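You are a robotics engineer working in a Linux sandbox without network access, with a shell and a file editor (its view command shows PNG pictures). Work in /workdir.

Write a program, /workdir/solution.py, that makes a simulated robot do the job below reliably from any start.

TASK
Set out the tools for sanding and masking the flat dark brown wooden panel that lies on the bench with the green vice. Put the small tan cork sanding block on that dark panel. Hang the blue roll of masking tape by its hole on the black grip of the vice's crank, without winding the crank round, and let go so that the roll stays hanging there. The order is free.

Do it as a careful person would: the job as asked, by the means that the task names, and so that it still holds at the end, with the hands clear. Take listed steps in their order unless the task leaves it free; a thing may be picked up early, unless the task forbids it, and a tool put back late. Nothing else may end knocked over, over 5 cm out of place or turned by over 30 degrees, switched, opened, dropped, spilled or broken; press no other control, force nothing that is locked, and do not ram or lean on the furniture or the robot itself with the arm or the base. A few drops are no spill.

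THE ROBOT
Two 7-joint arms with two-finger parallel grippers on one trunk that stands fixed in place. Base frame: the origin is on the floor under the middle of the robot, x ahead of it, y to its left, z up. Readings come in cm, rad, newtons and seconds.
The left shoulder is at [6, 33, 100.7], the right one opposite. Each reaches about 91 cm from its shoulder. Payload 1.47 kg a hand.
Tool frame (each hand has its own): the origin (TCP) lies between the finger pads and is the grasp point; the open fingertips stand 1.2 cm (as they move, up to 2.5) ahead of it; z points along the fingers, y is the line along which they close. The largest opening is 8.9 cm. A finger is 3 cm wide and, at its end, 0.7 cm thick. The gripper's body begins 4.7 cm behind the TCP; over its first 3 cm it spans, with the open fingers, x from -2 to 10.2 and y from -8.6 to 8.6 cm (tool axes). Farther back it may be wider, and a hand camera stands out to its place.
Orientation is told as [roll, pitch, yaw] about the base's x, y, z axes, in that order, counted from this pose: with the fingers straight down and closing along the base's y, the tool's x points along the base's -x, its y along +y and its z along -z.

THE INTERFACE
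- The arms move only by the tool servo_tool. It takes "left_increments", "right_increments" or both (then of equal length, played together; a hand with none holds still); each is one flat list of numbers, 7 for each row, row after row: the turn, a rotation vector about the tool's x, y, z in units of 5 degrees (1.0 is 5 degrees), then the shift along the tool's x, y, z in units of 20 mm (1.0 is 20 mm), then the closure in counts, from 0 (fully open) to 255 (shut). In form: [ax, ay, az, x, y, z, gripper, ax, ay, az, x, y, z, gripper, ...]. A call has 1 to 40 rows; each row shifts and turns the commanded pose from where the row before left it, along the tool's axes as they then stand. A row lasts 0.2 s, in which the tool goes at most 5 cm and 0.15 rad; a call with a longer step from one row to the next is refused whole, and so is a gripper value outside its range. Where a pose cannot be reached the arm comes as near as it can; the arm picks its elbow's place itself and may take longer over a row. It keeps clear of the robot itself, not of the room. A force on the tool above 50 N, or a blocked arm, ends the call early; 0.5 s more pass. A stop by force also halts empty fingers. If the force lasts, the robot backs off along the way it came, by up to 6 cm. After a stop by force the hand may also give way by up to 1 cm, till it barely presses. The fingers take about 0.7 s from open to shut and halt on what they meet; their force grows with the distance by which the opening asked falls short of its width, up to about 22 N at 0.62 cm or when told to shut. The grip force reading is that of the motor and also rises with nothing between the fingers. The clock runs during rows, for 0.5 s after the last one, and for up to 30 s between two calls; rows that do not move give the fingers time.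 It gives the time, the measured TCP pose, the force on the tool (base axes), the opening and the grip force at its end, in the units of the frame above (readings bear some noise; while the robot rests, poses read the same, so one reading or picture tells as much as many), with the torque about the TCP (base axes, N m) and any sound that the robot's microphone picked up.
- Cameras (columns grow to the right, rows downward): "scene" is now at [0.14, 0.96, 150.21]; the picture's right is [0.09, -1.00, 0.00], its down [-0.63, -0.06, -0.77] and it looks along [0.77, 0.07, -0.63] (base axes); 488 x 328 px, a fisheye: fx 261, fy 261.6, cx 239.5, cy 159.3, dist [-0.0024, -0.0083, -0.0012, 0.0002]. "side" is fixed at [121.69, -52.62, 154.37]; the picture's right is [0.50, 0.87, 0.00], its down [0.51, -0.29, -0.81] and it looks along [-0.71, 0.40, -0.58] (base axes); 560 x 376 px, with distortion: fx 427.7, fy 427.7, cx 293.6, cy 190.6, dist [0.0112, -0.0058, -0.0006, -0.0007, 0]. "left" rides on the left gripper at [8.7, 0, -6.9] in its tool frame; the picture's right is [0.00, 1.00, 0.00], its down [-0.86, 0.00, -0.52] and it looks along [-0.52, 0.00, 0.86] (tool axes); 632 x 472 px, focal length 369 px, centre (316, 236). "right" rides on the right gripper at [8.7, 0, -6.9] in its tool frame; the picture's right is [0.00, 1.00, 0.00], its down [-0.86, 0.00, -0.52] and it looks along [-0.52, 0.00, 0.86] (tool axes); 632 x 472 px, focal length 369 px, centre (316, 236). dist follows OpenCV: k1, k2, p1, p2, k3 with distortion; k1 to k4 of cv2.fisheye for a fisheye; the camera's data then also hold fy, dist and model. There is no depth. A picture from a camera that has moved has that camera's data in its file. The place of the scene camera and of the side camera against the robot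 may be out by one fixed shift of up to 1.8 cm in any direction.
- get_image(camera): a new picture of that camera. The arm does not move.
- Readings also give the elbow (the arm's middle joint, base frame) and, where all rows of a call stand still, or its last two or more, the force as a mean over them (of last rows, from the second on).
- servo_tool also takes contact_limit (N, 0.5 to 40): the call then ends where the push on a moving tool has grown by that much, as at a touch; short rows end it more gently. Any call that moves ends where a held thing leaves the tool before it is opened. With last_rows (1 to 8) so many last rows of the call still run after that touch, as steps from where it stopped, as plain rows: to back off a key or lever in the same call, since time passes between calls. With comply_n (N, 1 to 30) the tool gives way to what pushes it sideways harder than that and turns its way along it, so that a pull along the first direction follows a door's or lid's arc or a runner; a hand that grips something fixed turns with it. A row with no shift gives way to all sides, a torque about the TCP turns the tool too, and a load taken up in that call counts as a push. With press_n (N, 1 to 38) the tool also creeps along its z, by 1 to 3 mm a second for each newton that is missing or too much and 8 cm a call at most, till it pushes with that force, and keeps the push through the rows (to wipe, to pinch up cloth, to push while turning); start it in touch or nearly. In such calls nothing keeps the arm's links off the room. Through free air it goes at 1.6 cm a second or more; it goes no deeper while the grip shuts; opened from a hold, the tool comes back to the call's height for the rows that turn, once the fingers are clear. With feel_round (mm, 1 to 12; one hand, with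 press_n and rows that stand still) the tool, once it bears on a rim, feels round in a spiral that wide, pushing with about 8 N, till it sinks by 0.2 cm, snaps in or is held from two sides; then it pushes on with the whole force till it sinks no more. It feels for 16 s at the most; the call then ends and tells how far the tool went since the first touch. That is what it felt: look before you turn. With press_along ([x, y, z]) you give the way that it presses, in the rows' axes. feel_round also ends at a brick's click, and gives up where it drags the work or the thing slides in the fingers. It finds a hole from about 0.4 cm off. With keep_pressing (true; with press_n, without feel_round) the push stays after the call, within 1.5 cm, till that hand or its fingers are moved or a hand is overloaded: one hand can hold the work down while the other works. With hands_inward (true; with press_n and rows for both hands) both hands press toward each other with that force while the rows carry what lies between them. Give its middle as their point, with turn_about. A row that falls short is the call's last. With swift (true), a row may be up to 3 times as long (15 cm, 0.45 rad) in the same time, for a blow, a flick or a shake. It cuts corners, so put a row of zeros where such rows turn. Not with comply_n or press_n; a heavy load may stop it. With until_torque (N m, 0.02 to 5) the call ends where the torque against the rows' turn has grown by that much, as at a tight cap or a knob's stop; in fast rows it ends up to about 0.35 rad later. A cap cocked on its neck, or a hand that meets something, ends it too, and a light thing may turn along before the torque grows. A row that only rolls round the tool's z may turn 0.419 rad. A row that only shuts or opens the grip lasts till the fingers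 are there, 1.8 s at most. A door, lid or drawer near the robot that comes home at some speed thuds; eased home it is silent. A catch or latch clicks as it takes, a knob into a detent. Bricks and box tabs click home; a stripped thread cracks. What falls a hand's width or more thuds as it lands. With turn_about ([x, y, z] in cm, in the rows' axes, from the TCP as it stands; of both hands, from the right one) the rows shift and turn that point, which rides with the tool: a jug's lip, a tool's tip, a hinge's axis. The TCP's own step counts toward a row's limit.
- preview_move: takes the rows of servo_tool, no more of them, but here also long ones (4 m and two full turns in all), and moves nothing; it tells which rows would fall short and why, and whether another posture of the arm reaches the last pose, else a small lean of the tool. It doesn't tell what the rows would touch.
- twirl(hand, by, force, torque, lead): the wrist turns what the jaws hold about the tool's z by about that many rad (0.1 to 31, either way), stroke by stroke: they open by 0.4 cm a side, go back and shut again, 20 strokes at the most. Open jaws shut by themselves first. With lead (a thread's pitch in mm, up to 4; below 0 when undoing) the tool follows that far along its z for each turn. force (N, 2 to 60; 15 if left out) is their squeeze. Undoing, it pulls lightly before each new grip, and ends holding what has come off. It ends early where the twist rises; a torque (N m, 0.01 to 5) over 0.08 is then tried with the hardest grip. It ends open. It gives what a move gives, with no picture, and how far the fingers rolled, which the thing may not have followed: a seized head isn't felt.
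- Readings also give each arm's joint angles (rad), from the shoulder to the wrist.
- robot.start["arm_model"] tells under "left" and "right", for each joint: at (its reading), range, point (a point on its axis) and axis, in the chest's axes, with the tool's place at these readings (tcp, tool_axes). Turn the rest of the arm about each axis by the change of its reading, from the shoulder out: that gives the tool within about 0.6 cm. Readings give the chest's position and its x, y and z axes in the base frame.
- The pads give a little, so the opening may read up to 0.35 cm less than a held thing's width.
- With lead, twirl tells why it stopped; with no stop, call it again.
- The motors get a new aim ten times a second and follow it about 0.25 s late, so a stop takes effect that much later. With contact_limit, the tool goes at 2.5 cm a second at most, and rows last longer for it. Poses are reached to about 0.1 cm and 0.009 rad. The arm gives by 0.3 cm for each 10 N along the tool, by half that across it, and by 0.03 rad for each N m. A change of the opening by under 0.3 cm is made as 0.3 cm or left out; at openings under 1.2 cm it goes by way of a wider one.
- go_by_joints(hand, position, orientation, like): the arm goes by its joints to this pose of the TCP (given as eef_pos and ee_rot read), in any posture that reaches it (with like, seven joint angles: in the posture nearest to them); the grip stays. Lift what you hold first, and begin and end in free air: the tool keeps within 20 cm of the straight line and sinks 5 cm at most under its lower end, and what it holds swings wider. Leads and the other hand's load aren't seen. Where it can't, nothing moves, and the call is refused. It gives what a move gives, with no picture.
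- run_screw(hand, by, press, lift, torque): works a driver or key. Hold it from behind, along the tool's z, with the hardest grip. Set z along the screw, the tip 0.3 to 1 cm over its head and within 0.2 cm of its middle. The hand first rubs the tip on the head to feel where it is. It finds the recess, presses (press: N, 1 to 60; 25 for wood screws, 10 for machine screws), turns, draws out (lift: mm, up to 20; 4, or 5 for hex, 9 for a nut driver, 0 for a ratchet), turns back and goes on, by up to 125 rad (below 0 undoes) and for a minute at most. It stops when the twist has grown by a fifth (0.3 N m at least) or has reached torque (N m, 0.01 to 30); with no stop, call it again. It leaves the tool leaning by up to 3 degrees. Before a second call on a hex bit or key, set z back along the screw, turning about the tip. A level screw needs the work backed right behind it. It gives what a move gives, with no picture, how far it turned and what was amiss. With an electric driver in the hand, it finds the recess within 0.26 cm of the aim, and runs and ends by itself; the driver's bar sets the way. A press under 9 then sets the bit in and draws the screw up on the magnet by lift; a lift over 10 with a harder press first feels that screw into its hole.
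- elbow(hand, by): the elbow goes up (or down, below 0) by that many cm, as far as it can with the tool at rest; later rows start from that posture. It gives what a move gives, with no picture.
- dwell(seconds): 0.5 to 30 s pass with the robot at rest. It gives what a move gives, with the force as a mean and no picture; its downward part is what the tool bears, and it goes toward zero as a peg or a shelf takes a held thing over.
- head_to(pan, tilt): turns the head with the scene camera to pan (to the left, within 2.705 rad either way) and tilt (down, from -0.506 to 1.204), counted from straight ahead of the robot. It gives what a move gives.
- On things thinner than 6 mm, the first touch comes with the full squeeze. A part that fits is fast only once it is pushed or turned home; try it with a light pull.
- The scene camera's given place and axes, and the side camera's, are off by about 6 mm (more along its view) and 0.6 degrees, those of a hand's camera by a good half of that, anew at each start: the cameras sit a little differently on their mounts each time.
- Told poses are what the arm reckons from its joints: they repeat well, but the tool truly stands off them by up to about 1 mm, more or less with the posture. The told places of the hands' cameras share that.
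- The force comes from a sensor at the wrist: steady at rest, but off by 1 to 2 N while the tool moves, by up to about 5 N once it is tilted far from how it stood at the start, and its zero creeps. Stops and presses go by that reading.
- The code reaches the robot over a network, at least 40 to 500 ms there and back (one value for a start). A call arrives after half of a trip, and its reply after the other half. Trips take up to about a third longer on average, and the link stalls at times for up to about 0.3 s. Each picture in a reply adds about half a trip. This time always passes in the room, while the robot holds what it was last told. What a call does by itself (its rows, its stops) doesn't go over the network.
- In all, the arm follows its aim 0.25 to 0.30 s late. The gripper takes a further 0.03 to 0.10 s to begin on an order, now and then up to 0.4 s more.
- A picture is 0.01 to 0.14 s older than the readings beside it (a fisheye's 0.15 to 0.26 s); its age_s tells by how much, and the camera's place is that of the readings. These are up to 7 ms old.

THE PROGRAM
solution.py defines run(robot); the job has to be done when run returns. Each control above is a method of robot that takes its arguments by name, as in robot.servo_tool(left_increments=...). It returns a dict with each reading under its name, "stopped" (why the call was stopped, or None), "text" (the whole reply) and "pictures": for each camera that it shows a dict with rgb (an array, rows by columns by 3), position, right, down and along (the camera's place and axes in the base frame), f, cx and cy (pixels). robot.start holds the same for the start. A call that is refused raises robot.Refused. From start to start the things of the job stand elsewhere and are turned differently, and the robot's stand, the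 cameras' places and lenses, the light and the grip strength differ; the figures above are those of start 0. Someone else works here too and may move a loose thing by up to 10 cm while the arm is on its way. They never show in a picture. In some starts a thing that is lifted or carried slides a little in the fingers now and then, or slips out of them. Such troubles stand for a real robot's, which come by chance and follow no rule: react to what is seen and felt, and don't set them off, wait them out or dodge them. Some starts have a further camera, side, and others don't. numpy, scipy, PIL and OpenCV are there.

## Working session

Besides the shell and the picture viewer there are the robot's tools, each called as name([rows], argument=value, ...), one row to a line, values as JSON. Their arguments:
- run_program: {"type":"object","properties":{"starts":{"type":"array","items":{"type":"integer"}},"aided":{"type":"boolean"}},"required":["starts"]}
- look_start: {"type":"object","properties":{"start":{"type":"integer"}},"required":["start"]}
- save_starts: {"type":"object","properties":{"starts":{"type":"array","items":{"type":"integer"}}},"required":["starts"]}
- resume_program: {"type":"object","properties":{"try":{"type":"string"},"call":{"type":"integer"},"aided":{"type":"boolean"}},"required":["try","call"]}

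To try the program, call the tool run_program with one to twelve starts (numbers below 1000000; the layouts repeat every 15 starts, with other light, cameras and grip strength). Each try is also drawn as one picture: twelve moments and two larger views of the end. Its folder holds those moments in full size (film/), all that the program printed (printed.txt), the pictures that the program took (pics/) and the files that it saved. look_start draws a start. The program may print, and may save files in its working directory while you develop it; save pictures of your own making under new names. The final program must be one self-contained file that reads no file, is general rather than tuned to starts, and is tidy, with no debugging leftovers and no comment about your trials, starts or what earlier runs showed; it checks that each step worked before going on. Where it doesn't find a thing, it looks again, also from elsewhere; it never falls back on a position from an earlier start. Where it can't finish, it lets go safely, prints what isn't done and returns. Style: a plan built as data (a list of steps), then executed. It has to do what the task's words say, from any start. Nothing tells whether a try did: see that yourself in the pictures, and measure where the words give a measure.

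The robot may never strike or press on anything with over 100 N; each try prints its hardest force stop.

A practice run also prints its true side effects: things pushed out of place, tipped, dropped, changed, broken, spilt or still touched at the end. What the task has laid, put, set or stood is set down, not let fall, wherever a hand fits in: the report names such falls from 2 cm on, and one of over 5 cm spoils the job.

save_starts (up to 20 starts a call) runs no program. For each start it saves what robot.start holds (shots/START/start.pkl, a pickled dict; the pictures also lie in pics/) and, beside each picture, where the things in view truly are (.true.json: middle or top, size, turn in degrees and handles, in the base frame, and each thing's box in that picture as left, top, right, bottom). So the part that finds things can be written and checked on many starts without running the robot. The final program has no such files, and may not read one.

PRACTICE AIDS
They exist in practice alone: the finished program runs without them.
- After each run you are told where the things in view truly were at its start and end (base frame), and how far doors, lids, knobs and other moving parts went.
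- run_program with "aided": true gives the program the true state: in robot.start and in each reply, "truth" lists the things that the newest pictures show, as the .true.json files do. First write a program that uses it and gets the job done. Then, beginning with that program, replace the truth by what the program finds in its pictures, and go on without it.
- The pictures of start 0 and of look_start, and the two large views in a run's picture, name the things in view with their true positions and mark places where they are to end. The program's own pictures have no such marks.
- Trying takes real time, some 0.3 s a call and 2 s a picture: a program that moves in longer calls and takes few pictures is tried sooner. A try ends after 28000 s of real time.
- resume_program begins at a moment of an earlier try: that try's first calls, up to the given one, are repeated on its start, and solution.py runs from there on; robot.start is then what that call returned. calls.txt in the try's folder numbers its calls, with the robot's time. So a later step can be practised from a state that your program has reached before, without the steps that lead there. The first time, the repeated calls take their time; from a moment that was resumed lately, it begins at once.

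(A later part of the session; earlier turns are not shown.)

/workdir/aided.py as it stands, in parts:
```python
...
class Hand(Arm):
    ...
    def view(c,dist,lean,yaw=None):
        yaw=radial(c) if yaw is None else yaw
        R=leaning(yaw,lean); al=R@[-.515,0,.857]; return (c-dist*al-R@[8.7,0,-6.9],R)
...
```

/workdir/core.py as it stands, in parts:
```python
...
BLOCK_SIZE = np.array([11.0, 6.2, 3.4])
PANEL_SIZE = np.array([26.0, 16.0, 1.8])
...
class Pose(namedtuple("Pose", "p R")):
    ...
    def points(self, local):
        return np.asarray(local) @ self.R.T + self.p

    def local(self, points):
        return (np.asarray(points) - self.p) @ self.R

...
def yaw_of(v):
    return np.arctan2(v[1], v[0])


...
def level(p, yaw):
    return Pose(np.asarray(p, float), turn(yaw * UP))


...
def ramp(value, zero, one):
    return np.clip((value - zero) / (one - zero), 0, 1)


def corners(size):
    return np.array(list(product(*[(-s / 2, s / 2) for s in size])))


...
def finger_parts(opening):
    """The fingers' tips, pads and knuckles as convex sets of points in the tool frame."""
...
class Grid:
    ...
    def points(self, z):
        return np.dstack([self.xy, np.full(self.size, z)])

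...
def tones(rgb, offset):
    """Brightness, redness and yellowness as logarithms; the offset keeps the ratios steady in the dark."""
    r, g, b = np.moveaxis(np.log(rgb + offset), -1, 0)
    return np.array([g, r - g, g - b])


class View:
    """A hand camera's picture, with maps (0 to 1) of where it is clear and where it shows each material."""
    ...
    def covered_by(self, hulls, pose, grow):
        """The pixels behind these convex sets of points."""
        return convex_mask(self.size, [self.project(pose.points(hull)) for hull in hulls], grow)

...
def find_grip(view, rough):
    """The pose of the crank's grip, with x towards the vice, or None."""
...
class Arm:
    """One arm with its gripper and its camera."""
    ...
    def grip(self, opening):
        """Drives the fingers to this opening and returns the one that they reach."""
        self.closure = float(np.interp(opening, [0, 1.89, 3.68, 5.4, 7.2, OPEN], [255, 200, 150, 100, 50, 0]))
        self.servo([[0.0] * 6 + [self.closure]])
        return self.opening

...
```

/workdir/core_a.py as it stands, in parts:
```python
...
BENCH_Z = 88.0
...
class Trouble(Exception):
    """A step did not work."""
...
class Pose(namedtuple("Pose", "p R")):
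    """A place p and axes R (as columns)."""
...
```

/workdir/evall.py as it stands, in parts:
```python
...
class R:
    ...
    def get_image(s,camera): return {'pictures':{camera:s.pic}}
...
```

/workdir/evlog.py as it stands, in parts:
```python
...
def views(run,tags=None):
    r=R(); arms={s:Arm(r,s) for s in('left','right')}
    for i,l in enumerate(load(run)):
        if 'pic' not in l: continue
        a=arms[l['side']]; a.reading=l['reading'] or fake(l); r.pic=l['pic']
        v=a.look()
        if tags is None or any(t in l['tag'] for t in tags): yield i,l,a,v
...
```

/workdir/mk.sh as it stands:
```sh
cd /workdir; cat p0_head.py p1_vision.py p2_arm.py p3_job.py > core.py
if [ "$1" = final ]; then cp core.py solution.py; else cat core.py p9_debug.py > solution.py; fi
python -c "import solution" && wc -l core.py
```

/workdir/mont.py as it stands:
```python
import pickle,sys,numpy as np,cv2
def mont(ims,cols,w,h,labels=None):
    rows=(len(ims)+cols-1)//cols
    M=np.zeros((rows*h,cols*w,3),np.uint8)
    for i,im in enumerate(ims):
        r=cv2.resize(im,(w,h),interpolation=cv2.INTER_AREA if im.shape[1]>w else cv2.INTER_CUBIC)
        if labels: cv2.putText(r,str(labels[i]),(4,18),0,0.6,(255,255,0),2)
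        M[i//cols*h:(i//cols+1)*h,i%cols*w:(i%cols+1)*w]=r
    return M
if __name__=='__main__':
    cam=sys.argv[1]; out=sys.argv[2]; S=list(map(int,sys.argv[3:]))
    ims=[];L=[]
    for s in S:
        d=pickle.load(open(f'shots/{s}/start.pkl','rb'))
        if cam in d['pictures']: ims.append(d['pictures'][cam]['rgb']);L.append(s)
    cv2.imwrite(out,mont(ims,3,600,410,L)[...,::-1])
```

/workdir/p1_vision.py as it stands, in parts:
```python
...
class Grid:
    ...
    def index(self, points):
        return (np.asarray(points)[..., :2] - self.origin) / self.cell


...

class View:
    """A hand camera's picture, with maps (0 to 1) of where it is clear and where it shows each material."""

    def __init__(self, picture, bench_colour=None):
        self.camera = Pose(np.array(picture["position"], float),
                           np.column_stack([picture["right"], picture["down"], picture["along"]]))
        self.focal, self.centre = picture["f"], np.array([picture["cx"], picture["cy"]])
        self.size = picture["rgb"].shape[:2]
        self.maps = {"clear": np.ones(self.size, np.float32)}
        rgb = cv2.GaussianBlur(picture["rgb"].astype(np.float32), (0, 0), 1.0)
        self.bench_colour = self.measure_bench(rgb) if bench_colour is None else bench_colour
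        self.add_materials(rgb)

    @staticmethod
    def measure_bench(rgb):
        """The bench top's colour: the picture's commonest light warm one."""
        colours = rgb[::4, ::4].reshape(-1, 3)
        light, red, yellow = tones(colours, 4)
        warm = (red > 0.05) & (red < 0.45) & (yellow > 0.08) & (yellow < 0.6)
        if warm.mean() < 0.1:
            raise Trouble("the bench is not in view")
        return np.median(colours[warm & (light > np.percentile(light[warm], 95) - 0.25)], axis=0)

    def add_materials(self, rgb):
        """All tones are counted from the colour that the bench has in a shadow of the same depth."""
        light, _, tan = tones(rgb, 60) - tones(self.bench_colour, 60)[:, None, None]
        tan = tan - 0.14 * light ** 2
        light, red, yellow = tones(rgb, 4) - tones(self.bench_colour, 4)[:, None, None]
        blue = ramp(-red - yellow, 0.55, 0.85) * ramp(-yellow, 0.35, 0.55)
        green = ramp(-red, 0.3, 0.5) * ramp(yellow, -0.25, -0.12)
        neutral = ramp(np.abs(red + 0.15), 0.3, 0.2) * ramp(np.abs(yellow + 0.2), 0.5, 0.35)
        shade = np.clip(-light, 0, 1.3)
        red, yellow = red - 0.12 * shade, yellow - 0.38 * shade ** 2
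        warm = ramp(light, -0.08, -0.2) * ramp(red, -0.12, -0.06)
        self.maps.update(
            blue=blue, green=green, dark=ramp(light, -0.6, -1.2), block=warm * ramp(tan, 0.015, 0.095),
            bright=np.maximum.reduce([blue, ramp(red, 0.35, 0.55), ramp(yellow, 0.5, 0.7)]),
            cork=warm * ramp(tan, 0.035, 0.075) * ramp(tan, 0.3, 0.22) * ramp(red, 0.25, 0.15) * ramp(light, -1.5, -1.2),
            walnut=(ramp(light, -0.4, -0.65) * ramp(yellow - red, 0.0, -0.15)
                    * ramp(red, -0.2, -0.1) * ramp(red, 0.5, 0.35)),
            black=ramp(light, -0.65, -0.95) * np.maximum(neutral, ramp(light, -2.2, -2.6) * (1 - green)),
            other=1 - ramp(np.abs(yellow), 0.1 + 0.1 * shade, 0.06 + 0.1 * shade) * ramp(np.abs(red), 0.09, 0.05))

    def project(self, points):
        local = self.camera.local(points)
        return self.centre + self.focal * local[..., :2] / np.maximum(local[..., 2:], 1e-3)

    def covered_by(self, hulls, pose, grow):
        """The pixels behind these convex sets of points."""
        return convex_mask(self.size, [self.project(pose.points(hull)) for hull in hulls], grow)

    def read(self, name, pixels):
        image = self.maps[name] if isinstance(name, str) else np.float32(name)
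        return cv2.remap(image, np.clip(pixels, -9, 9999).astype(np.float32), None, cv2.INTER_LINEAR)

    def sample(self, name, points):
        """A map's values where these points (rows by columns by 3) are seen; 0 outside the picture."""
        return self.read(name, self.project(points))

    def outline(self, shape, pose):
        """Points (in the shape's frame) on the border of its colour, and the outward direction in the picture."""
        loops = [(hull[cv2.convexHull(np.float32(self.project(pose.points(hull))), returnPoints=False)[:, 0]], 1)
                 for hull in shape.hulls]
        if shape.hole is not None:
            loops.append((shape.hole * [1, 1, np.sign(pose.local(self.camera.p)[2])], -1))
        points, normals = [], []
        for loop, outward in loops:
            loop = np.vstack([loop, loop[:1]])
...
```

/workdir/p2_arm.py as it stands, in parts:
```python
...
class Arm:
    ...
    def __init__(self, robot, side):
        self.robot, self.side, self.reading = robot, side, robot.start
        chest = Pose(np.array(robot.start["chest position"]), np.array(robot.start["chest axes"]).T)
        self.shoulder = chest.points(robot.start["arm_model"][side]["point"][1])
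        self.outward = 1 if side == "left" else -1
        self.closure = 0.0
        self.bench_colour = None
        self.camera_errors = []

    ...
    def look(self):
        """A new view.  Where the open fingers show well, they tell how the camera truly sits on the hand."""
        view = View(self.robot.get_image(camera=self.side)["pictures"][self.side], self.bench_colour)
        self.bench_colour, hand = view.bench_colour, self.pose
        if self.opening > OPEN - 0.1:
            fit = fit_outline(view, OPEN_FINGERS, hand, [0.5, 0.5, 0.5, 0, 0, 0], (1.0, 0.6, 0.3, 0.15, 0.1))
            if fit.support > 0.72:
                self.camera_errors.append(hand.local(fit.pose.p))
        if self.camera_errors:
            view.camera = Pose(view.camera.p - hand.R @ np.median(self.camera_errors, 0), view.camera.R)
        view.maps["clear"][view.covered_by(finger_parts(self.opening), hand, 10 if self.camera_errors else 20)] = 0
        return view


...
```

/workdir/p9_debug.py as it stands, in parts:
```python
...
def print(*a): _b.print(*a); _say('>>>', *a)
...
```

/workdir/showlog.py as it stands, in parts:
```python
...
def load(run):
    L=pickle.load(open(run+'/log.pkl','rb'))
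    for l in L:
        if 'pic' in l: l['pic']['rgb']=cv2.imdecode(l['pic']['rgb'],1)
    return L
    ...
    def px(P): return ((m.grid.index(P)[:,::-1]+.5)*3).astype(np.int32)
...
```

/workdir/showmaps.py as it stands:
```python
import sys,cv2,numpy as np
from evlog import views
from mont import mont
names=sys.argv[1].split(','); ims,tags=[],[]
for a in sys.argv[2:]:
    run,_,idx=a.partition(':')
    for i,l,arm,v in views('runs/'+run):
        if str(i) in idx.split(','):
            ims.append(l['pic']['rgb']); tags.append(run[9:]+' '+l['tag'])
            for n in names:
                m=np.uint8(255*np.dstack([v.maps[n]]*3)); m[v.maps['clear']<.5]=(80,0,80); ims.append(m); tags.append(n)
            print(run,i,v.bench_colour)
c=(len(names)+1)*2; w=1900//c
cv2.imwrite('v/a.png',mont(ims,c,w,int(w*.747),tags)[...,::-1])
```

```bash
cd /workdir && cat > px.py <<'E'
import sys,glob,pickle,numpy as np,cv2
from multiprocessing import Pool
from showlog import load
from core import *
import core as C
cv2.setNumThreads(1)
TN={'block':'cork sanding block','panel':'walnut top panel','birch':'birch glue panel'}
def measure_bench(rgb):
    colours = rgb[::4, ::4].reshape(-1, 3)
    light, red, yellow = tones(colours, 4)
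    warm = (red > 0.05) & (red < 0.45) & (yellow > 0.08) & (yellow < 0.6) & (colours[:,0]<245)
    return np.median(colours[warm & (light > np.percentile(light[warm], 90) - 0.25)], axis=0)
def lighting(rgb,ref):
    small=cv2.resize(rgb,None,fx=1/8,fy=1/8,interpolation=cv2.INTER_AREA)
    light,red,yellow=tones(small,60)-tones(ref,60)[:,None,None]
    like=ramp(red,0.04,0.02)*np.maximum(ramp(red,-0.05,-0.03)*ramp(np.abs(yellow),0.06,0.04),small[...,0]>245)*ramp(light,-0.8,-0.5)
    w=like*np.exp(5*light)+0.002
    g=cv2.GaussianBlur(np.float32(np.dstack([w*np.where(like>0,small[...,1],ref[1]),w])),(0,0),5)
    return cv2.resize(g[...,0]/g[...,1],rgb.shape[1::-1])
def one(run):
    rng=np.random.default_rng(0); out={}; refs=[]
    for i,l in enumerate(load(run)):
        if 'pic' not in l: continue
        v=View(l['pic'],np.array([200,170,130.])); rgb=cv2.GaussianBlur(l['pic']['rgb'].astype(np.float32),(0,0),1.0)
        if v.camera.p[2]>118: refs.append(measure_bench(rgb))
        ref=np.median(refs,0); G=lighting(rgb,ref)
        a=Arm(type('R',(),{'start':START}),l['side']); a.reading=l['reading']
        clear=~v.covered_by(finger_parts(a.opening),a.pose,20)
        _,red,tan=tones(rgb,60)-tones(ref,60)[:,None,None]
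        F=np.dstack([np.log((rgb[...,1]+4)/(G+4)),red,tan,rgb[...,1]])
        M={};ok=True
        for n,tn in TN.items():
            t=l['truth'].get(tn)
            if not t: continue
            P=level(t['centre'],np.radians(t['yaw']+90*(n=='block'))); hull=corners(BLOCK_SIZE-.3 if n=='block' else PANEL_SIZE if n=='panel' else [22,14,1.8])
            if t['tilt']>3 or v.camera.local(P.points(hull))[:,2].min()<2: ok=ok and n=='birch'; continue
            s=369/np.linalg.norm(P.p-v.camera.p); g=int(.4*s)+2
            m=np.uint8(v.covered_by([hull],P,0)); d=cv2.distanceTransform(1-m,cv2.DIST_L2,3)
            M[n]=(cv2.distanceTransform(m,cv2.DIST_L2,3)>g,d<g,d<2*s,d<5*s)
        if not ok or 'block' not in M: continue
        near='near ' if v.camera.p[2]<112 else 'far '
        anyb=np.any([m[1] for m in M.values()],0)
        sets={'block':M['block'][0],'ring':M['block'][2]&~anyb}
        if 'panel' in M: sets['panel']=M['panel'][0]&~M['block'][1]; sets['pring']=M['panel'][2]&~anyb
        if 'birch' in M: sets['birch']=M['birch'][0]&~M['block'][1]
        for k,m in sets.items():
            X=F[m&clear]
            if len(X)>100: out.setdefault(near+k,[]).append(X[rng.integers(len(X),size=150)])
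    return out
START=pickle.load(open('shots/0/start.pkl','rb'))
if __name__=='__main__':
    runs=[r[:-8] for r in sorted(glob.glob('runs/*/log.pkl')) if int(r[5:8])>=11]
    with Pool(2) as p: R=p.map(one,runs,1)
    D={k:np.vstack(sum([r.get(k,[]) for r in R],[])) for k in {k for r in R for k in r}}
    pickle.dump(D,open('v/px.pkl','wb')); print({k:len(x) for k,x in D.items()})
E
python px.py && cat > px2.py <<'E'
import pickle,numpy as np,cv2
D=pickle.load(open('v/px.pkl','rb'))
im=np.full((1000,1900,3),255,np.uint8)
RG={0:(-1.8,.4,.2,'rel'),1:(-.1,.2,.05,'red60'),2:(-.15,.3,.05,'tan60')}
for row,near in enumerate(('far ','near ')):
  for c,(a,b) in enumerate(((0,2),(0,1),(1,2))):
    ox,oy=c*630+30,row*500+20; W,H=590,450; img=np.ones((H,W,3))
    for k,col in(('ring',(1,.3,0)),('pring',(1,.3,0)),('block',(0,.8,0)),('panel',(0,0,1)),('birch',(.9,0,.9))):
        if near+k not in D: continue
        X=D[near+k]; h=np.histogram2d(X[:,b],X[:,a],(H//3,W//3),(RG[b][:2],RG[a][:2]))[0][::-1]/len(X)
        h=cv2.resize(h,(W,H),interpolation=0); al=np.clip(np.log1p(h*30000)/5,0,.85)[...,None]
        img*=1-al*(1-np.array(col))
    im[oy:oy+H,ox:ox+W]=img*255
    for x in np.arange(*RG[a][:3]): u=int(ox+W*(x-RG[a][0])/(RG[a][1]-RG[a][0])); cv2.line(im,(u,oy),(u,oy+H),(200,200,200)); cv2.putText(im,'%g'%round(x,2),(u-10,oy+H+14),0,.4,(0,0,0))
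    for y in np.arange(*RG[b][:3]): u=int(oy+H-H*(y-RG[b][0])/(RG[b][1]-RG[b][0])); cv2.line(im,(ox,u),(ox+W,u),(200,200,200)); cv2.putText(im,'%g'%round(y,2),(ox-30,u),0,.4,(0,0,0))
    cv2.putText(im,near+RG[b][3]+' vs '+RG[a][3],(ox+10,oy+15),0,.6,(0,0,0))
cv2.imwrite('v/a.png',im)
E
python px2.py
```

```text
{'far block': 78300, 'far birch': 20550, 'far ring': 66300, 'near panel': 44100, 'near birch': 12750, 'near pring': 45300, 'far pring': 77850, 'far panel': 73950, 'near block': 36300, 'near ring': 33000}
```

View /workdir/v/a.png

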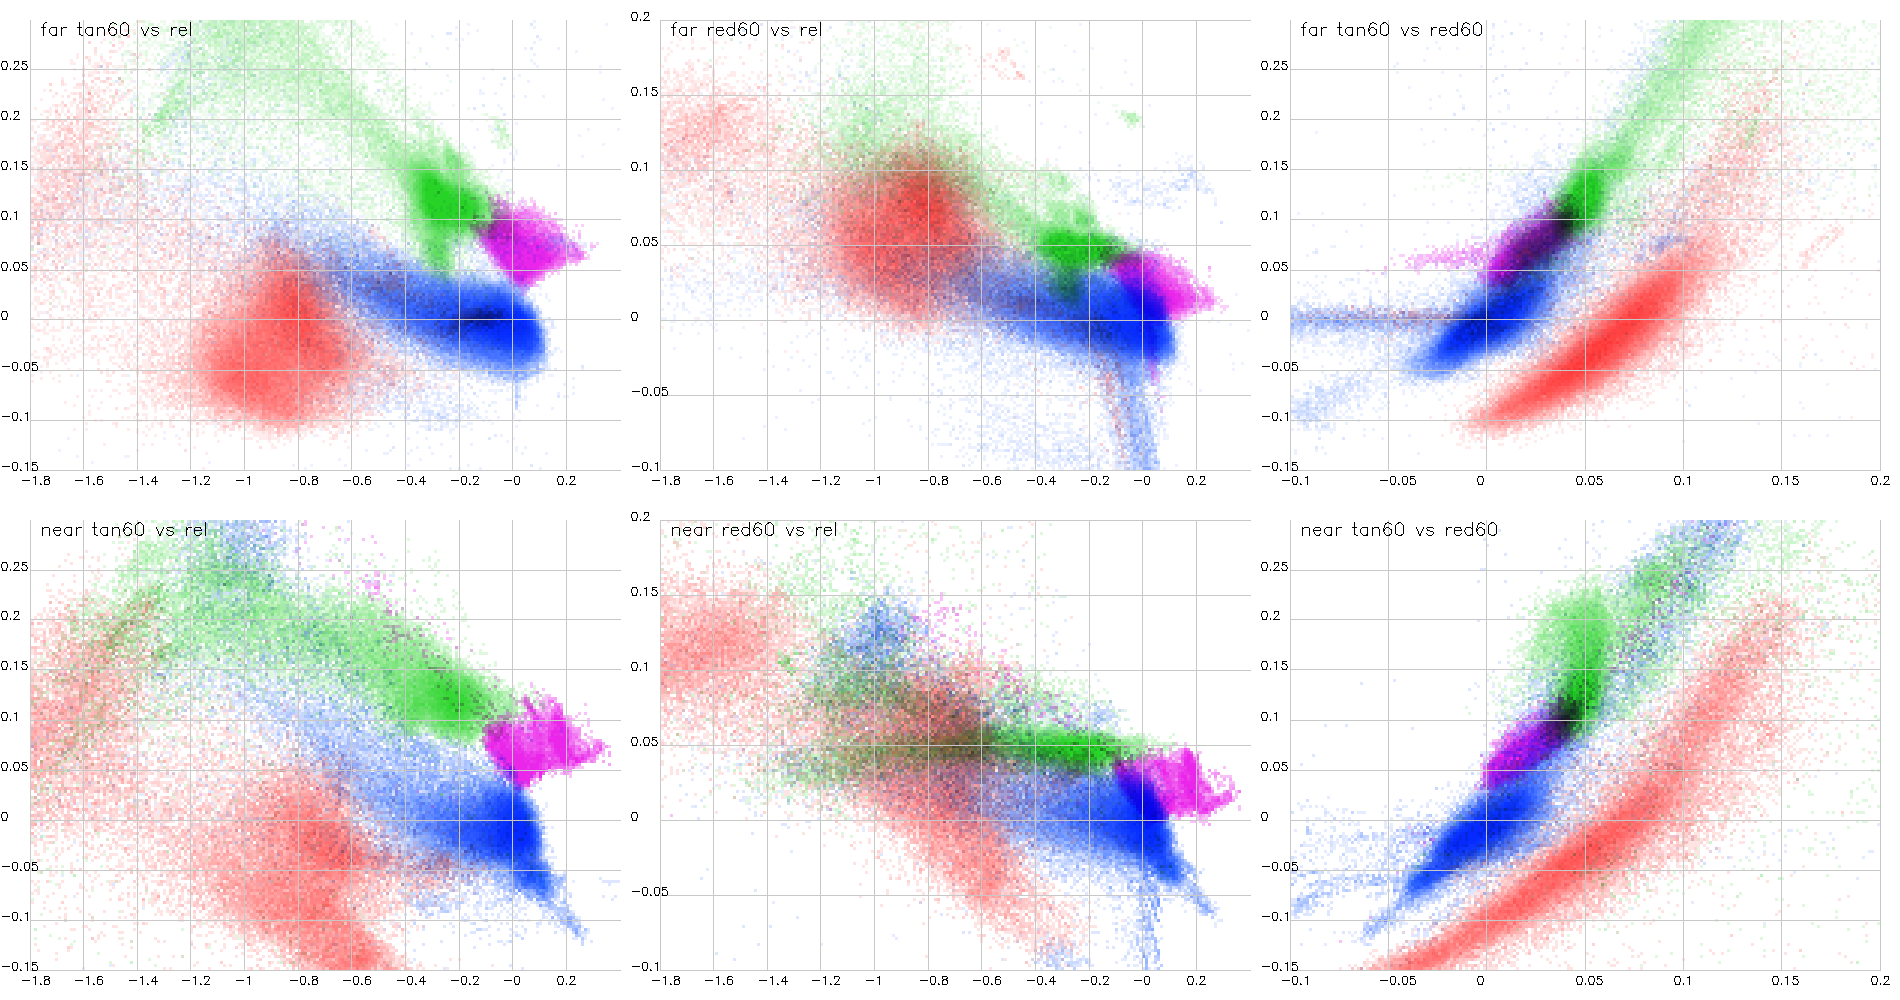

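```bash
cd /workdir && python - <<'E'
s=open('p1_vision.py').read()
a=s.index('class View:'); b=s.index('    def project(self, points):')
new='''class View:
    """A hand camera's picture, with maps (0 to 1) of where it is clear and where it shows each material."""

    def __init__(self, picture, bench_colours):
        self.camera = Pose(np.array(picture["position"], float),
                           np.column_stack([picture["right"], picture["down"], picture["along"]]))
        self.focal, self.centre = picture["f"], np.array([picture["cx"], picture["cy"]])
        self.size = picture["rgb"].shape[:2]
        self.maps = {"clear": np.ones(self.size, np.float32)}
        rgb = cv2.GaussianBlur(picture["rgb"].astype(np.float32), (0, 0), 1.0)
        if self.camera.p[2] > BENCH_Z + 25:
            bench_colours.extend(self.measure_bench(rgb))
        if not bench_colours:
            raise Trouble("the bench is not in view")
        usual = np.median(bench_colours, 0)
        burnt_out = rgb[..., 0] > 248
        rgb[burnt_out, 0] = np.maximum(rgb[burnt_out, 0], rgb[burnt_out, 1] * usual[0] / usual[1])
        self.add_materials(rgb, self.local_bench(rgb, usual))

    @staticmethod
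    def measure_bench(rgb):
        """The bench top's colour, which is the commonest light warm one, if enough of it shows."""
        colours = rgb[::4, ::4].reshape(-1, 3)
        light, red, yellow = tones(colours, 4)
        warm = (red > 0.05) & (red < 0.45) & (yellow > 0.08) & (yellow < 0.6) & (colours[:, 0] < 248)
        if warm.mean() > 0.05:
            yield np.median(colours[warm & (light > np.percentile(light[warm], 90) - 0.35)], 0)

    @staticmethod
    def local_bench(rgb, usual):
        """The colour that the bare bench has round each pixel, in the light that falls there."""
        small = cv2.resize(rgb, None, fx=1 / 8, fy=1 / 8, interpolation=cv2.INTER_AREA)
        light, red, yellow = tones(small, 60) - tones(usual, 60)[:, None, None]
        bare = ramp(np.abs(red + 0.005), 0.045, 0.025) * ramp(np.abs(yellow + 0.01), 0.055, 0.035)
        weight = (bare * ramp(light, -0.8, -0.5) * np.exp(4 * light))[..., None]
        sums = cv2.GaussianBlur(np.dstack([weight * small + 0.003 * usual, weight + 0.003]), (0, 0), 5)
        return cv2.resize(np.float32(sums[..., :3] / sums[..., 3:]), rgb.shape[1::-1])

    def add_materials(self, rgb, bench):
        """All tones are counted from the colour that the bench has in a shadow of the same depth."""
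        depth, ruddy, tan = tones(rgb, 60) - tones(bench, 60)
        tan = tan - 0.18 * depth ** 2
        light, red, yellow = tones(rgb, 4) - tones(bench, 4)
        blue = ramp(-red - yellow, 0.55, 0.85) * ramp(-yellow, 0.35, 0.55)
        green = ramp(-red, 0.3, 0.5) * ramp(yellow, -0.25, -0.12)
        neutral = ramp(np.abs(red + 0.15), 0.3, 0.2) * ramp(np.abs(yellow + 0.2), 0.5, 0.35)
        shade = np.clip(-light, 0, 1.3)
        red, yellow = red - 0.12 * shade, yellow - 0.38 * shade ** 2
        warm = ramp(light, 0.0, -0.12) * ramp(red, -0.12, -0.06)
        self.maps.update(
            blue=blue, green=green, dark=ramp(light, -0.6, -1.2), block=warm * ramp(tan, 0.015, 0.095),
            bright=np.maximum.reduce([blue, ramp(red, 0.35, 0.55), ramp(yellow, 0.5, 0.7)]),
            cork=(warm * ramp(tan, 0.035, 0.075) * ramp(tan, 0.3, 0.22)
                  * ramp(red, 0.25, 0.15) * ramp(light, -1.5, -1.2)),
            walnut=(ramp(light, -0.25, -0.5) * ramp(tan - 1.4 * ruddy, -0.04, -0.1)
                    * ramp(red, -0.2, -0.1) * ramp(red, 0.5, 0.35)),
            black=ramp(light, -0.65, -0.95) * np.maximum(neutral, ramp(light, -2.2, -2.6) * (1 - green)),
            other=1 - ramp(np.abs(yellow), 0.1 + 0.1 * shade, 0.06 + 0.1 * shade) * ramp(np.abs(red), 0.09, 0.05))

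'''
open('p1_vision.py','w').write(s[:a]+new+s[b:])
s=open('p2_arm.py').read()
s=s.replace("        self.bench_colour = None\n","        self.bench_colours = []\n")
s=s.replace('''["pictures"][self.side], self.bench_colour)
        self.bench_colour, hand = view.bench_colour, self.pose
''','''["pictures"][self.side], self.bench_colours)
        hand = self.pose
''')
open('p2_arm.py','w').write(s)
E
sh mk.sh && python evall.py core 0; python evall.py core s1.3;  python evall.py core f1.3
```

```text
1191 core.py
===== ['core', '0']
close block 105  p2/10/50 [0.95 0.98 1.  ] err50/98 [0.08 0.3 ] 014_start130:9=0.92 014_start130:8=0.93 017_start160:9=0.94 011_start15:13=0.96
close roll 95  p2/10/50 [0.95 0.98 1.  ] err50/98 [0.1  0.24] 013_start112:42=0.94 011_start22:15=0.95 014_start127:27=0.95 016_start142:15=0.95
false block 5 pass 0 016_start139:0=1.37 017_start153:0=1.27 013_start118:3=1.21 011_start15:0=1.19
false panel 33 pass 0 011_start29:13=1.36 013_start119:19=1.36 013_start112:33=1.34 013_start112:51=1.33
find block 317 fail 1 p2/10/50 [1.66 1.83 1.94] err50/98 [0.2  0.51] 011_start15:4=0.00 017_start163:4=1.49 013_start109:10=1.56 014_start109:10=1.58
find panel 237 fail 3 p2/10/50 [1.69 1.83 1.96] err50/98 [0.18 0.53] 011_start15:4=0.00 016_start139:5=1.36 017_start163:4=1.46 014_start130:4=1.65
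find roll 125 fail 0 p2/10/50 [1.63 1.76 1.91] err50/98 [0.2  0.61] 017_start153:0=1.46 011_start15:0=1.51 011_start15:11=1.62 014_start127:4=1.65
grip 80 missed [] err 0.58 max 0.85
hold block 82  p2/10/50 [0.71 0.88 0.97] err50/98 [0.19 0.39] 017_start153:11=0.54 017_start159:16=0.58 011_start19:16=0.79 013_start113:42=0.79
hold roll 45  p2/10/50 [1. 1. 1.] err50/98 [0.22 0.33] 011_start15:22=1.00 011_start16:23=1.00 011_start19:29=1.00 011_start19:35=1.00
vice 40 missed [] err 0.94 max 1.17
===== ['core', 's1.3']
close block 105  p2/10/50 [0.92 0.97 1.  ] err50/98 [0.08 0.3 ] 017_start161:8=0.85 014_start130:8=0.90 017_start160:9=0.92 017_start155:8=0.92
close roll 95  p2/10/50 [0.95 0.98 1.  ] err50/98 [0.1  0.23] 013_start112:42=0.94 011_start22:15=0.95 014_start127:27=0.95 016_start142:15=0.95
false block 8 pass 0 017_start153:0=1.34 013_start118:0=1.26 016_start149:0=1.20 011_start25:0=1.20
false panel 28 pass 0 013_start119:19=1.36 011_start29:13=1.36 013_start112:33=1.35 013_start112:51=1.33
find block 318 fail 6 p2/10/50 [1.47 1.71 1.94] err50/98 [0.19 0.52] 013_start105:4=0.00 017_start152:6=0.00 017_start152:9=1.10 017_start152:88=1.12
find panel 237 fail 1 p2/10/50 [1.69 1.81 1.96] err50/98 [0.18 0.55] 016_start139:5=1.42 014_start130:4=1.58 017_start152:51=1.62 017_start152:90=1.66
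find roll 127 fail 0 p2/10/50 [1.68 1.75 1.9 ] err50/98 [0.2  0.61] 017_start153:0=1.61 011_start22:0=1.64 011_start15:4=1.67 014_start120:3=1.68
grip 80 missed [] err 0.62 max 2.23
hold block 82  p2/10/50 [0.72 0.88 0.97] err50/98 [0.18 0.4 ] 017_start153:11=0.67 017_start159:16=0.69 011_start19:16=0.74 013_start113:26=0.78
hold roll 45  p2/10/50 [1. 1. 1.] err50/98 [0.23 0.33] 011_start15:22=1.00 011_start16:23=1.00 011_start19:29=1.00 011_start19:35=1.00
vice 40 missed [] err 0.95 max 1.17
===== ['core', 'f1.3']
close block 105  p2/10/50 [0.96 0.99 1.  ] err50/98 [0.08 0.29] 014_start130:8=0.94 011_start15:13=0.96 017_start160:9=0.96 017_start161:8=0.96
close roll 95  p2/10/50 [0.95 0.98 1.  ] err50/98 [0.1  0.23] 013_start112:42=0.94 011_start22:15=0.95 014_start127:27=0.95 016_start142:15=0.95
false block 15 pass 1 016_start139:0=1.45 013_start118:0=1.32 017_start163:3=1.28 017_start162:0=1.25
false panel 28 pass 0 011_start29:13=1.36 013_start112:33=1.34 013_start112:51=1.32 013_start119:19=1.32
find block 317 fail 11 p2/10/50 [1.29 1.79 1.94] err50/98 [0.18 0.52] 017_start156:0=0.00 016_start142:0=0.00 013_start112:0=0.99 014_start128:0=1.03
find panel 237 fail 1 p2/10/50 [1.64 1.77 1.95] err50/98 [0.18 0.51] 011_start15:4=1.53 017_start152:51=1.55 017_start152:54=1.56 016_start139:5=1.58
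find roll 126 fail 0 p2/10/50 [1.57 1.75 1.91] err50/98 [0.2  0.57] 011_start15:0=1.40 013_start105:0=1.40 017_start153:0=1.53 011_start15:11=1.61
grip 80 missed [] err 0.60 max 2.28
hold block 82  p2/10/50 [0.68 0.88 0.97] err50/98 [0.19 0.39] 017_start159:16=0.42 017_start153:11=0.65 011_start23:11=0.71 017_start161:17=0.73
hold roll 45  p2/10/50 [1. 1. 1.] err50/98 [0.23 0.34] 011_start15:22=1.00 011_start16:23=1.00 011_start19:29=1.00 011_start19:35=1.00
vice 40 missed [] err 0.98 max 1.17
```

```bash
cd /workdir && sed -i 's/print(run,i,v.bench_colour)/print(run,i,np.median(arm.bench_colours,0))/' showmaps.py && python showmaps.py block,walnut 011_start15:4 016_start139:5 017_start163:4 017_start153:11 017_start159:16 011_start19:16 016_start139:0 014_start130:4
```

```text
011_start15 4 [198.66 163.54 133.51]
016_start139 5 [195.65 161.06 122.72]
017_start163 4 [174.21 140.43 108.66]
017_start153 11 [197.97 158.05 125.83]
017_start159 16 [175.77 129.74  90.31]
011_start19 16 [214.82 181.85 137.78]
016_start139 0 [139.83 129.78 109.51]
014_start130 4 [206.77 174.25 130.67]
```

View /workdir/v/a.png

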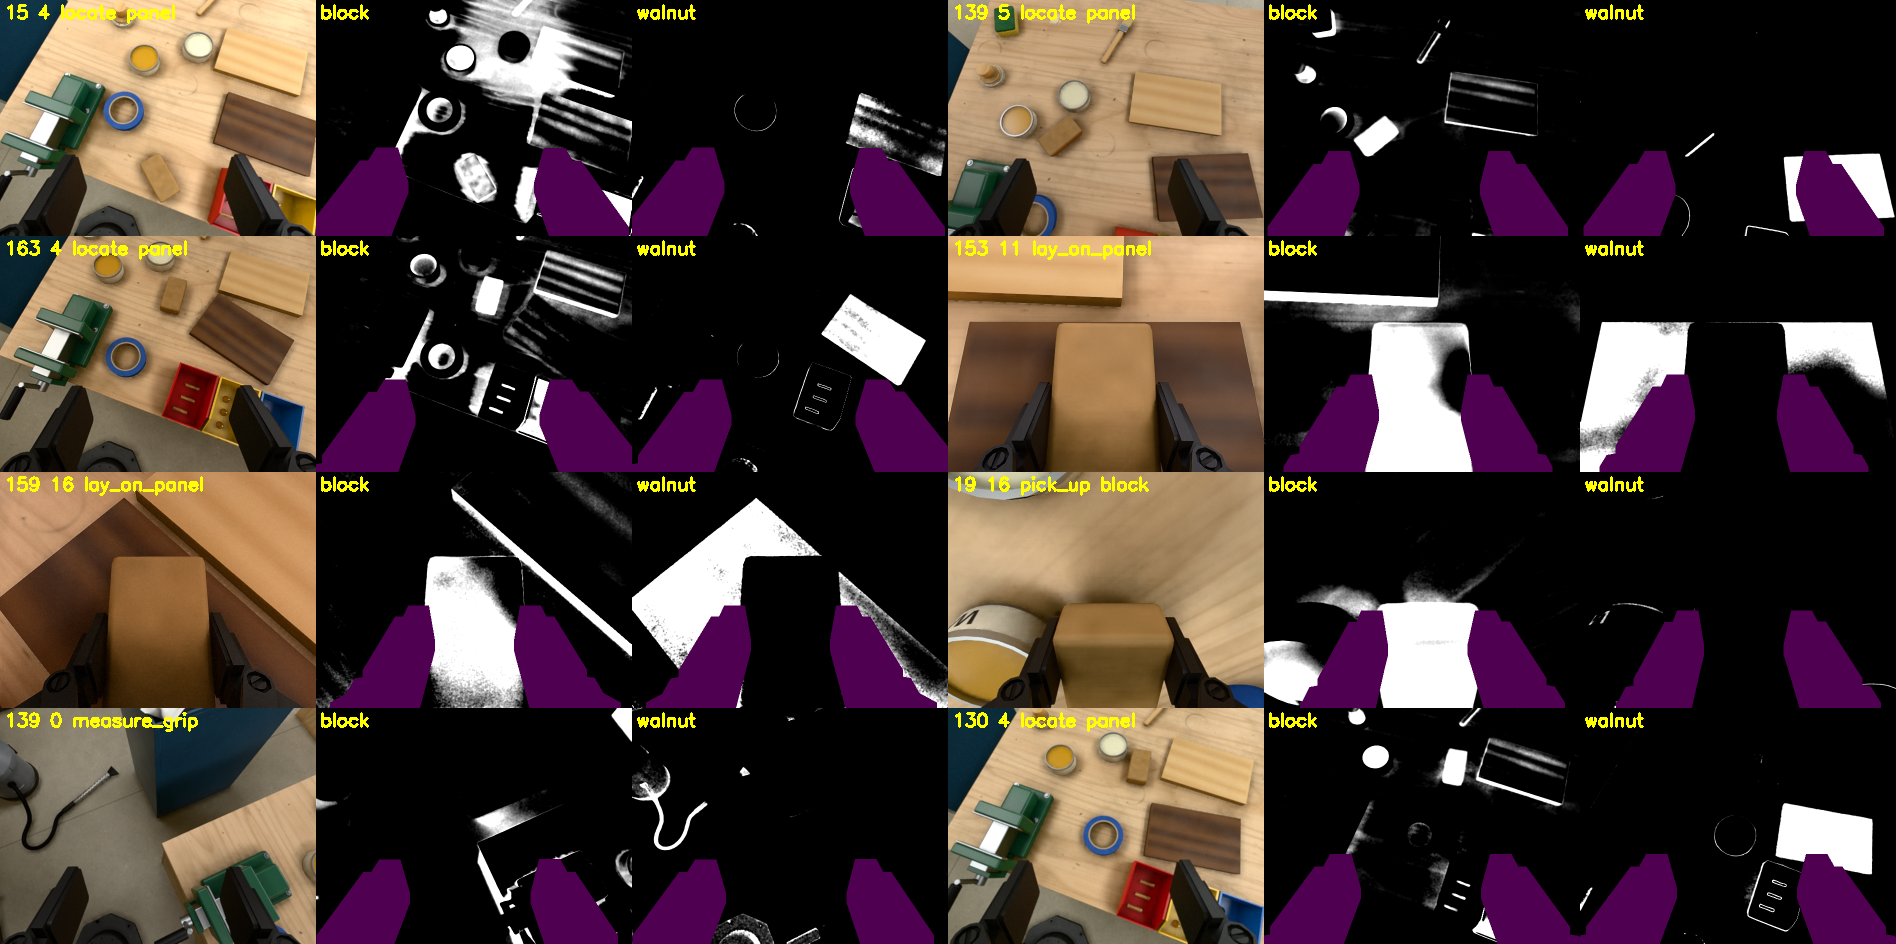

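```bash
cd /workdir && python - <<'E'
s=open('p1_vision.py').read()
a=s.index('class View:'); b=s.index('    def add_materials(self')
new='''def bench_samples(rgb):
    """Some of a picture's lightest and warmest colours, which are those of the bench top."""
    colours = rgb[::8, ::8].reshape(-1, 3)
    light, red, yellow = tones(colours, 4)
    warm = (red > 0.05) & (red < 0.45) & (yellow > 0.08) & (yellow < 0.6)
    if warm.mean() < 0.05:
        return colours[:0]
    return colours[warm & (light + 2 * red > np.percentile((light + 2 * red)[warm], 95) - 0.3)]


class View:
    """A hand camera's picture, with maps (0 to 1) of where it is clear and where it shows each material."""

    BURNT_OUT = 248

    def __init__(self, picture, bench_colours):
        self.camera = Pose(np.array(picture["position"], float),
                           np.column_stack([picture["right"], picture["down"], picture["along"]]))
        self.focal, self.centre = picture["f"], np.array([picture["cx"], picture["cy"]])
        self.size = picture["rgb"].shape[:2]
        self.maps = {"clear": np.ones(self.size, np.float32)}
        if len(bench_colours) == 0:
            raise Trouble("the bench is not in view")
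        sound = bench_colours[bench_colours[:, 0] < self.BURNT_OUT]
        usual = np.median(sound if len(sound) > 50 else bench_colours, 0)
        rgb = cv2.GaussianBlur(picture["rgb"].astype(np.float32), (0, 0), 1.0)
        burnt = rgb[..., 0] > self.BURNT_OUT
        rgb[burnt, 0] = np.maximum(rgb[burnt, 0], rgb[burnt, 1] * usual[0] / usual[1])
        self.add_materials(rgb, self.local_bench(rgb, usual))

    def local_bench(self, rgb, usual):
        """The colour that the bare bench has round each pixel, in the light that falls there."""
        small = cv2.resize(rgb, None, fx=1 / 8, fy=1 / 8, interpolation=cv2.INTER_AREA)
        light, red, yellow = tones(small, 60) - tones(usual, 60)[:, None, None]
        bare = (ramp(light, -0.7, -0.45) * ramp(np.abs(red + 0.005), 0.045, 0.025)
                * ramp(np.abs(yellow + 0.01), 0.055, 0.035) * ramp(yellow - 1.4 * red, -0.05, -0.03))
        weight = (bare * np.exp(4 * light))[..., None]
        spread = 0.6 * self.focal / max(self.camera.p[2] - BENCH_Z, 10)
        sums = cv2.GaussianBlur(np.dstack([weight * small + 0.01 * usual, weight + 0.01]), (0, 0), spread)
        return cv2.resize(np.float32(sums[..., :3] / sums[..., 3:]), rgb.shape[1::-1])

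'''
open('p1_vision.py','w').write(s[:a]+new+s[b:])
s=open('p2_arm.py').read()
s=s.replace("        self.bench_colours = []\n","        self.bench_colours = np.zeros((0, 3))\n")
s=s.replace('''        view = View(self.robot.get_image(camera=self.side)["pictures"][self.side], self.bench_colours)
        hand = self.pose
''','''        picture, hand = self.robot.get_image(camera=self.side)["pictures"][self.side], self.pose
        if hand.p[2] > BENCH_Z + 20:
            self.bench_colours = np.vstack([self.bench_colours, bench_samples(cv2.blur(picture["rgb"], (3, 3)))])
        view = View(picture, self.bench_colours)
''')
open('p2_arm.py','w').write(s)
s=open('p1_vision.py').read()
s=s.replace('''    colours = rgb[::8, ::8].reshape(-1, 3)
''','''    colours = np.float32(cv2.blur(rgb, (3, 3))[::8, ::8]).reshape(-1, 3)
''')
open('p1_vision.py','w').write(s)
s=open('p2_arm.py').read()
s=s.replace('bench_samples(cv2.blur(picture["rgb"], (3, 3)))','bench_samples(picture["rgb"])')
open('p2_arm.py','w').write(s)
E
sh mk.sh && python evall.py core 0; python evall.py core s1.3;  python evall.py core f1.3
```

```text
1196 core.py
===== ['core', '0']
close block 105  p2/10/50 [0.96 0.99 1.  ] err50/98 [0.08 0.31] 014_start130:8=0.94 011_start15:13=0.96 011_start15:14=0.96 014_start130:9=0.97
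close roll 95  p2/10/50 [0.95 0.98 1.  ] err50/98 [0.1  0.25] 013_start112:42=0.94 011_start22:15=0.95 014_start127:27=0.95 016_start142:15=0.95
false block 2 pass 0 017_start163:3=1.37 013_start118:3=1.14
false panel 30 pass 0 011_start29:13=1.36 013_start119:19=1.36 013_start112:33=1.34 013_start112:51=1.33
find block 317 fail 0 p2/10/50 [1.72 1.83 1.95] err50/98 [0.2  0.51] 013_start109:10=1.56 014_start109:10=1.57 017_start152:49=1.61 014_start130:4=1.63
find panel 237 fail 2 p2/10/50 [1.69 1.82 1.96] err50/98 [0.17 0.51] 016_start139:5=1.44 011_start15:4=1.53 014_start130:4=1.64 011_start15:11=1.66
find roll 126 fail 0 p2/10/50 [1.67 1.77 1.91] err50/98 [0.19 0.61] 011_start15:11=1.64 014_start127:4=1.65 016_start142:4=1.66 014_start128:4=1.67
grip 80 missed [] err 0.57 max 0.85
hold block 82  p2/10/50 [0.87 0.91 1.  ] err50/98 [0.18 0.35] 017_start153:11=0.67 011_start29:11=0.86 013_start109:56=0.88 011_start19:16=0.89
hold roll 45  p2/10/50 [1. 1. 1.] err50/98 [0.22 0.33] 011_start15:22=1.00 011_start16:23=1.00 011_start19:29=1.00 011_start19:35=1.00
vice 40 missed [] err 0.95 max 1.17
===== ['core', 's1.3']
close block 105  p2/10/50 [0.96 0.99 1.  ] err50/98 [0.07 0.31] 014_start112:14=0.91 014_start130:8=0.93 014_start130:9=0.96 011_start15:13=0.96
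close roll 95  p2/10/50 [0.95 0.98 1.  ] err50/98 [0.11 0.24] 013_start112:42=0.94 011_start22:15=0.95 014_start127:27=0.95 016_start142:15=0.95
false block 5 pass 0 013_start118:0=1.31 013_start119:7=1.27 016_start149:0=1.23 011_start15:0=1.18
false panel 30 pass 0 013_start119:19=1.36 011_start29:13=1.36 013_start112:33=1.35 013_start112:51=1.33
find block 318 fail 7 p2/10/50 [1.4  1.75 1.95] err50/98 [0.19 0.5 ] 017_start152:88=0.00 017_start152:82=0.00 017_start152:6=0.00 017_start152:58=0.73
find panel 237 fail 1 p2/10/50 [1.69 1.79 1.96] err50/98 [0.18 0.53] 016_start139:5=1.42 017_start152:51=1.61 013_start112:57=1.67 017_start156:13=1.69
find roll 127 fail 0 p2/10/50 [1.68 1.75 1.91] err50/98 [0.2 0.6] 017_start153:0=1.60 011_start15:11=1.61 014_start120:3=1.66 014_start128:4=1.69
grip 80 missed [] err 0.60 max 2.26
hold block 82  p2/10/50 [0.81 0.91 0.97] err50/98 [0.18 0.36] 017_start153:11=0.67 011_start19:16=0.74 011_start15:15=0.85 011_start29:11=0.86
hold roll 45  p2/10/50 [1. 1. 1.] err50/98 [0.23 0.32] 011_start15:22=1.00 011_start16:23=1.00 011_start19:29=1.00 011_start19:35=1.00
vice 40 missed [] err 0.96 max 1.17
===== ['core', 'f1.3']
close block 105  p2/10/50 [0.98 0.99 1.  ] err50/98 [0.08 0.31] 011_start15:13=0.96 011_start15:14=0.97 017_start162:9=0.98 014_start112:14=0.98
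close roll 95  p2/10/50 [0.95 0.98 1.  ] err50/98 [0.1  0.25] 013_start112:42=0.94 011_start22:15=0.95 014_start127:27=0.95 016_start142:15=0.95
false block 7 pass 0 017_start163:0=1.37 013_start118:0=1.35 017_start163:3=1.31 011_start25:0=1.21
false panel 32 pass 0 011_start29:13=1.36 013_start112:33=1.34 013_start112:51=1.32 013_start119:19=1.32
find block 317 fail 7 p2/10/50 [1.44 1.79 1.95] err50/98 [0.18 0.52] 017_start152:49=0.85 013_start112:0=1.00 014_start127:0=1.24 017_start152:79=1.32
find panel 237 fail 2 p2/10/50 [1.68 1.79 1.96] err50/98 [0.18 0.51] 016_start139:5=1.36 011_start15:4=1.53 017_start163:4=1.64 017_start152:51=1.65
find roll 126 fail 0 p2/10/50 [1.6  1.76 1.92] err50/98 [0.2 0.6] 011_start15:0=1.43 017_start153:0=1.50 011_start22:3=1.60 011_start15:11=1.60
grip 80 missed [] err 0.59 max 2.32
hold block 82  p2/10/50 [0.87 0.91 0.99] err50/98 [0.19 0.35] 017_start153:11=0.65 011_start29:11=0.86 013_start105:11=0.88 013_start113:42=0.89
hold roll 45  p2/10/50 [1. 1. 1.] err50/98 [0.23 0.34] 011_start15:22=1.00 011_start16:23=1.00 011_start19:29=1.00 011_start19:35=1.00
vice 40 missed [] err 0.97 max 1.17
```

```bash
cd /workdir && python - <<'E'
import pickle
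for m in('0','s1.3','f1.3'):
    R=[r for r in pickle.load(open(f'v/all_core_{m}.pkl','rb')) if r[0]=='grip']
    R.sort(key=lambda r:-r[2]); print(m,[(r[1],round(r[2],2)) for r in R[:5]],[(r[1],round(r[2],2)) for r in R[-2:]])
E
cat > evgrip.py <<'E'
import sys,glob,pickle,numpy as np,cv2
import core as C
from showlog import load
from evlog import views
rows=[]
for run in [r[:-8] for r in sorted(glob.glob('runs/*/log.pkl')) if int(r[5:8])>=11]:
    L=load(run); grip=None
    for l in L:
        t=l.get('truth',{}).get('bench vice crank')
        if t: grip=C.level(t['handles'][0],C.yaw_of(t['axis']))
    for i,l,a,v in views(run):
        if i>2: break
        if i==0: continue
        rgb=cv2.GaussianBlur(l['pic']['rgb'].astype(np.float32),(0,0),1.0)
        def G(P): px=v.project(grip.points(P)).round().astype(int); return rgb[np.clip(px[:,1],0,471),np.clip(px[:,0],0,631),1]
        g=G([[x,y,0.5] for x in np.linspace(-2.3,3.3,12) for y in np.linspace(-.7,.7,7)])
        f=G([[x,y,0] for x in np.linspace(-4,1,12) for y in (-2.2,2.2)])
        e=grip.local(C.find_grip(v,grip).p)
        print(run[5:],i,'usual %d'%np.median(a.bench_colours,0)[1],'grip',np.percentile(g,[10,50,90]).round(),'floor',np.percentile(f,[10,50,90]).round(),e[:2].round(2))
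E
python evgrip.py | awk 'NR%2==0'
```

```text
0 [(('013_start109', 1), np.float64(0.85)), (('017_start162', 1), np.float64(0.85)), (('014_start109', 1), np.float64(0.84)), (('014_start134', 1), np.float64(0.83)), (('011_start22', 1), np.float64(0.8))] [(('013_start105', 2), np.float64(0.3)), (('017_start152', 2), np.float64(0.26))]
s1.3 [(('017_start152', 2), np.float64(2.26)), (('014_start134', 1), np.float64(0.91)), (('017_start155', 1), np.float64(0.87)), (('013_start109', 1), np.float64(0.85)), (('014_start109', 1), np.float64(0.84))] [(('013_start105', 1), np.float64(0.39)), (('016_start135', 2), np.float64(0.38))]
f1.3 [(('017_start152', 2), np.float64(2.32)), (('014_start109', 1), np.float64(0.88)), (('013_start109', 1), np.float64(0.87)), (('014_start134', 1), np.float64(0.87)), (('017_start162', 1), np.float64(0.85))] [(('016_start135', 2), np.float64(0.35)), (('013_start105', 2), np.float64(0.3))]
011_start15 2 usual 209 grip [25. 48. 53.] floor [ 63.  72. 117.] [ 0.57 -0.01]
011_start16 2 usual 147 grip [ 9. 27. 36.] floor [43. 51. 84.] [ 0.48 -0.16]
011_start19 2 usual 179 grip [18. 37. 53.] floor [55. 62. 98.] [ 0.55 -0.06]
011_start22 2 usual 173 grip [15. 35. 40.] floor [49. 55. 90.] [0.59 0.13]
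011_start23 2 usual 149 grip [16. 32. 38.] floor [46. 50. 81.] [0.4 0.1]
011_start25 2 usual 167 grip [19. 35. 44.] floor [51. 57. 95.] [0.49 0.05]
011_start28 2 usual 165 grip [16. 30. 43.] floor [51. 56. 85.] [ 0.38 -0.07]
011_start29 2 usual 164 grip [21. 34. 46.] floor [53. 60. 85.] [ 0.58 -0.04]
013_start105 2 usual 159 grip [17. 32. 41.] floor [49. 54. 86.] [0.29 0.04]
013_start106 2 usual 158 grip [17. 34. 38.] floor [52. 56. 89.] [0.48 0.08]
013_start109 2 usual 179 grip [20. 38. 53.] floor [ 56.  69. 103.] [ 0.62 -0.09]
013_start112 2 usual 194 grip [24. 42. 57.] floor [ 63.  68. 106.] [ 0.49 -0.06]
013_start113 2 usual 151 grip [15. 27. 37.] floor [43. 47. 73.] [0.46 0.02]
013_start115 2 usual 171 grip [19. 36. 47.] floor [52. 60. 96.] [ 0.62 -0.06]
013_start118 2 usual 167 grip [13. 35. 43.] floor [53. 60. 95.] [0.59 0.14]
013_start119 2 usual 168 grip [19. 33. 45.] floor [55. 60. 89.] [ 0.5  -0.08]
014_start109 2 usual 180 grip [23. 41. 52.] floor [ 57.  67. 102.] [ 0.63 -0.01]
014_start112 2 usual 189 grip [18. 39. 55.] floor [ 57.  63. 101.] [ 0.51 -0.11]
014_start113 2 usual 153 grip [11. 24. 38.] floor [43. 47. 74.] [ 0.47 -0.09]
014_start120 2 usual 179 grip [16. 42. 52.] floor [ 56.  67. 108.] [ 0.47 -0.18]
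014_start127 2 usual 174 grip [19. 39. 53.] floor [ 57.  66. 109.] [ 0.49 -0.13]
014_start128 2 usual 176 grip [20. 37. 45.] floor [53. 58. 93.] [0.4  0.04]
014_start130 2 usual 164 grip [17. 32. 43.] floor [51. 57. 89.] [0.47 0.07]
014_start134 2 usual 167 grip [16. 36. 48.] floor [55. 62. 92.] [ 0.57 -0.09]
016_start128 2 usual 177 grip [20. 39. 45.] floor [53. 57. 93.] [0.41 0.02]
016_start135 2 usual 182 grip [20. 36. 43.] floor [53. 59. 89.] [0.3 0. ]
016_start139 2 usual 169 grip [19. 42. 49.] floor [ 56.  67. 100.] [0.45 0.01]
016_start142 2 usual 165 grip [14. 28. 36.] floor [43. 49. 78.] [ 0.38 -0.02]
016_start143 2 usual 162 grip [18. 33. 39.] floor [48. 52. 86.] [ 0.43 -0.05]
016_start149 2 usual 159 grip [13. 29. 39.] floor [44. 52. 79.] [0.39 0.11]
017_start151 2 usual 192 grip [23. 45. 58.] floor [ 67.  76. 119.] [0.56 0.08]
017_start152 2 usual 179 grip [11. 26. 36.] floor [101. 105. 112.] [ 0.22 -0.13]
017_start153 2 usual 167 grip [19. 36. 51.] floor [53. 58. 96.] [ 0.44 -0.11]
017_start155 2 usual 167 grip [19. 35. 42.] floor [ 51.  63. 100.] [ 0.55 -0.02]
017_start156 2 usual 154 grip [ 8. 29. 35.] floor [45. 49. 80.] [ 0.41 -0.22]
017_start159 2 usual 129 grip [ 7. 21. 29.] floor [36. 40. 67.] [ 0.64 -0.07]
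017_start160 2 usual 181 grip [22. 41. 51.] floor [ 58.  63. 103.] [ 0.42 -0.02]
017_start161 2 usual 163 grip [16. 31. 44.] floor [54. 59. 93.] [ 0.61 -0.03]
017_start162 2 usual 178 grip [23. 39. 49.] floor [ 60.  68. 109.] [0.64 0.02]
017_start163 2 usual 152 grip [19. 35. 42.] floor [52. 56. 86.] [0.48 0.08]
```

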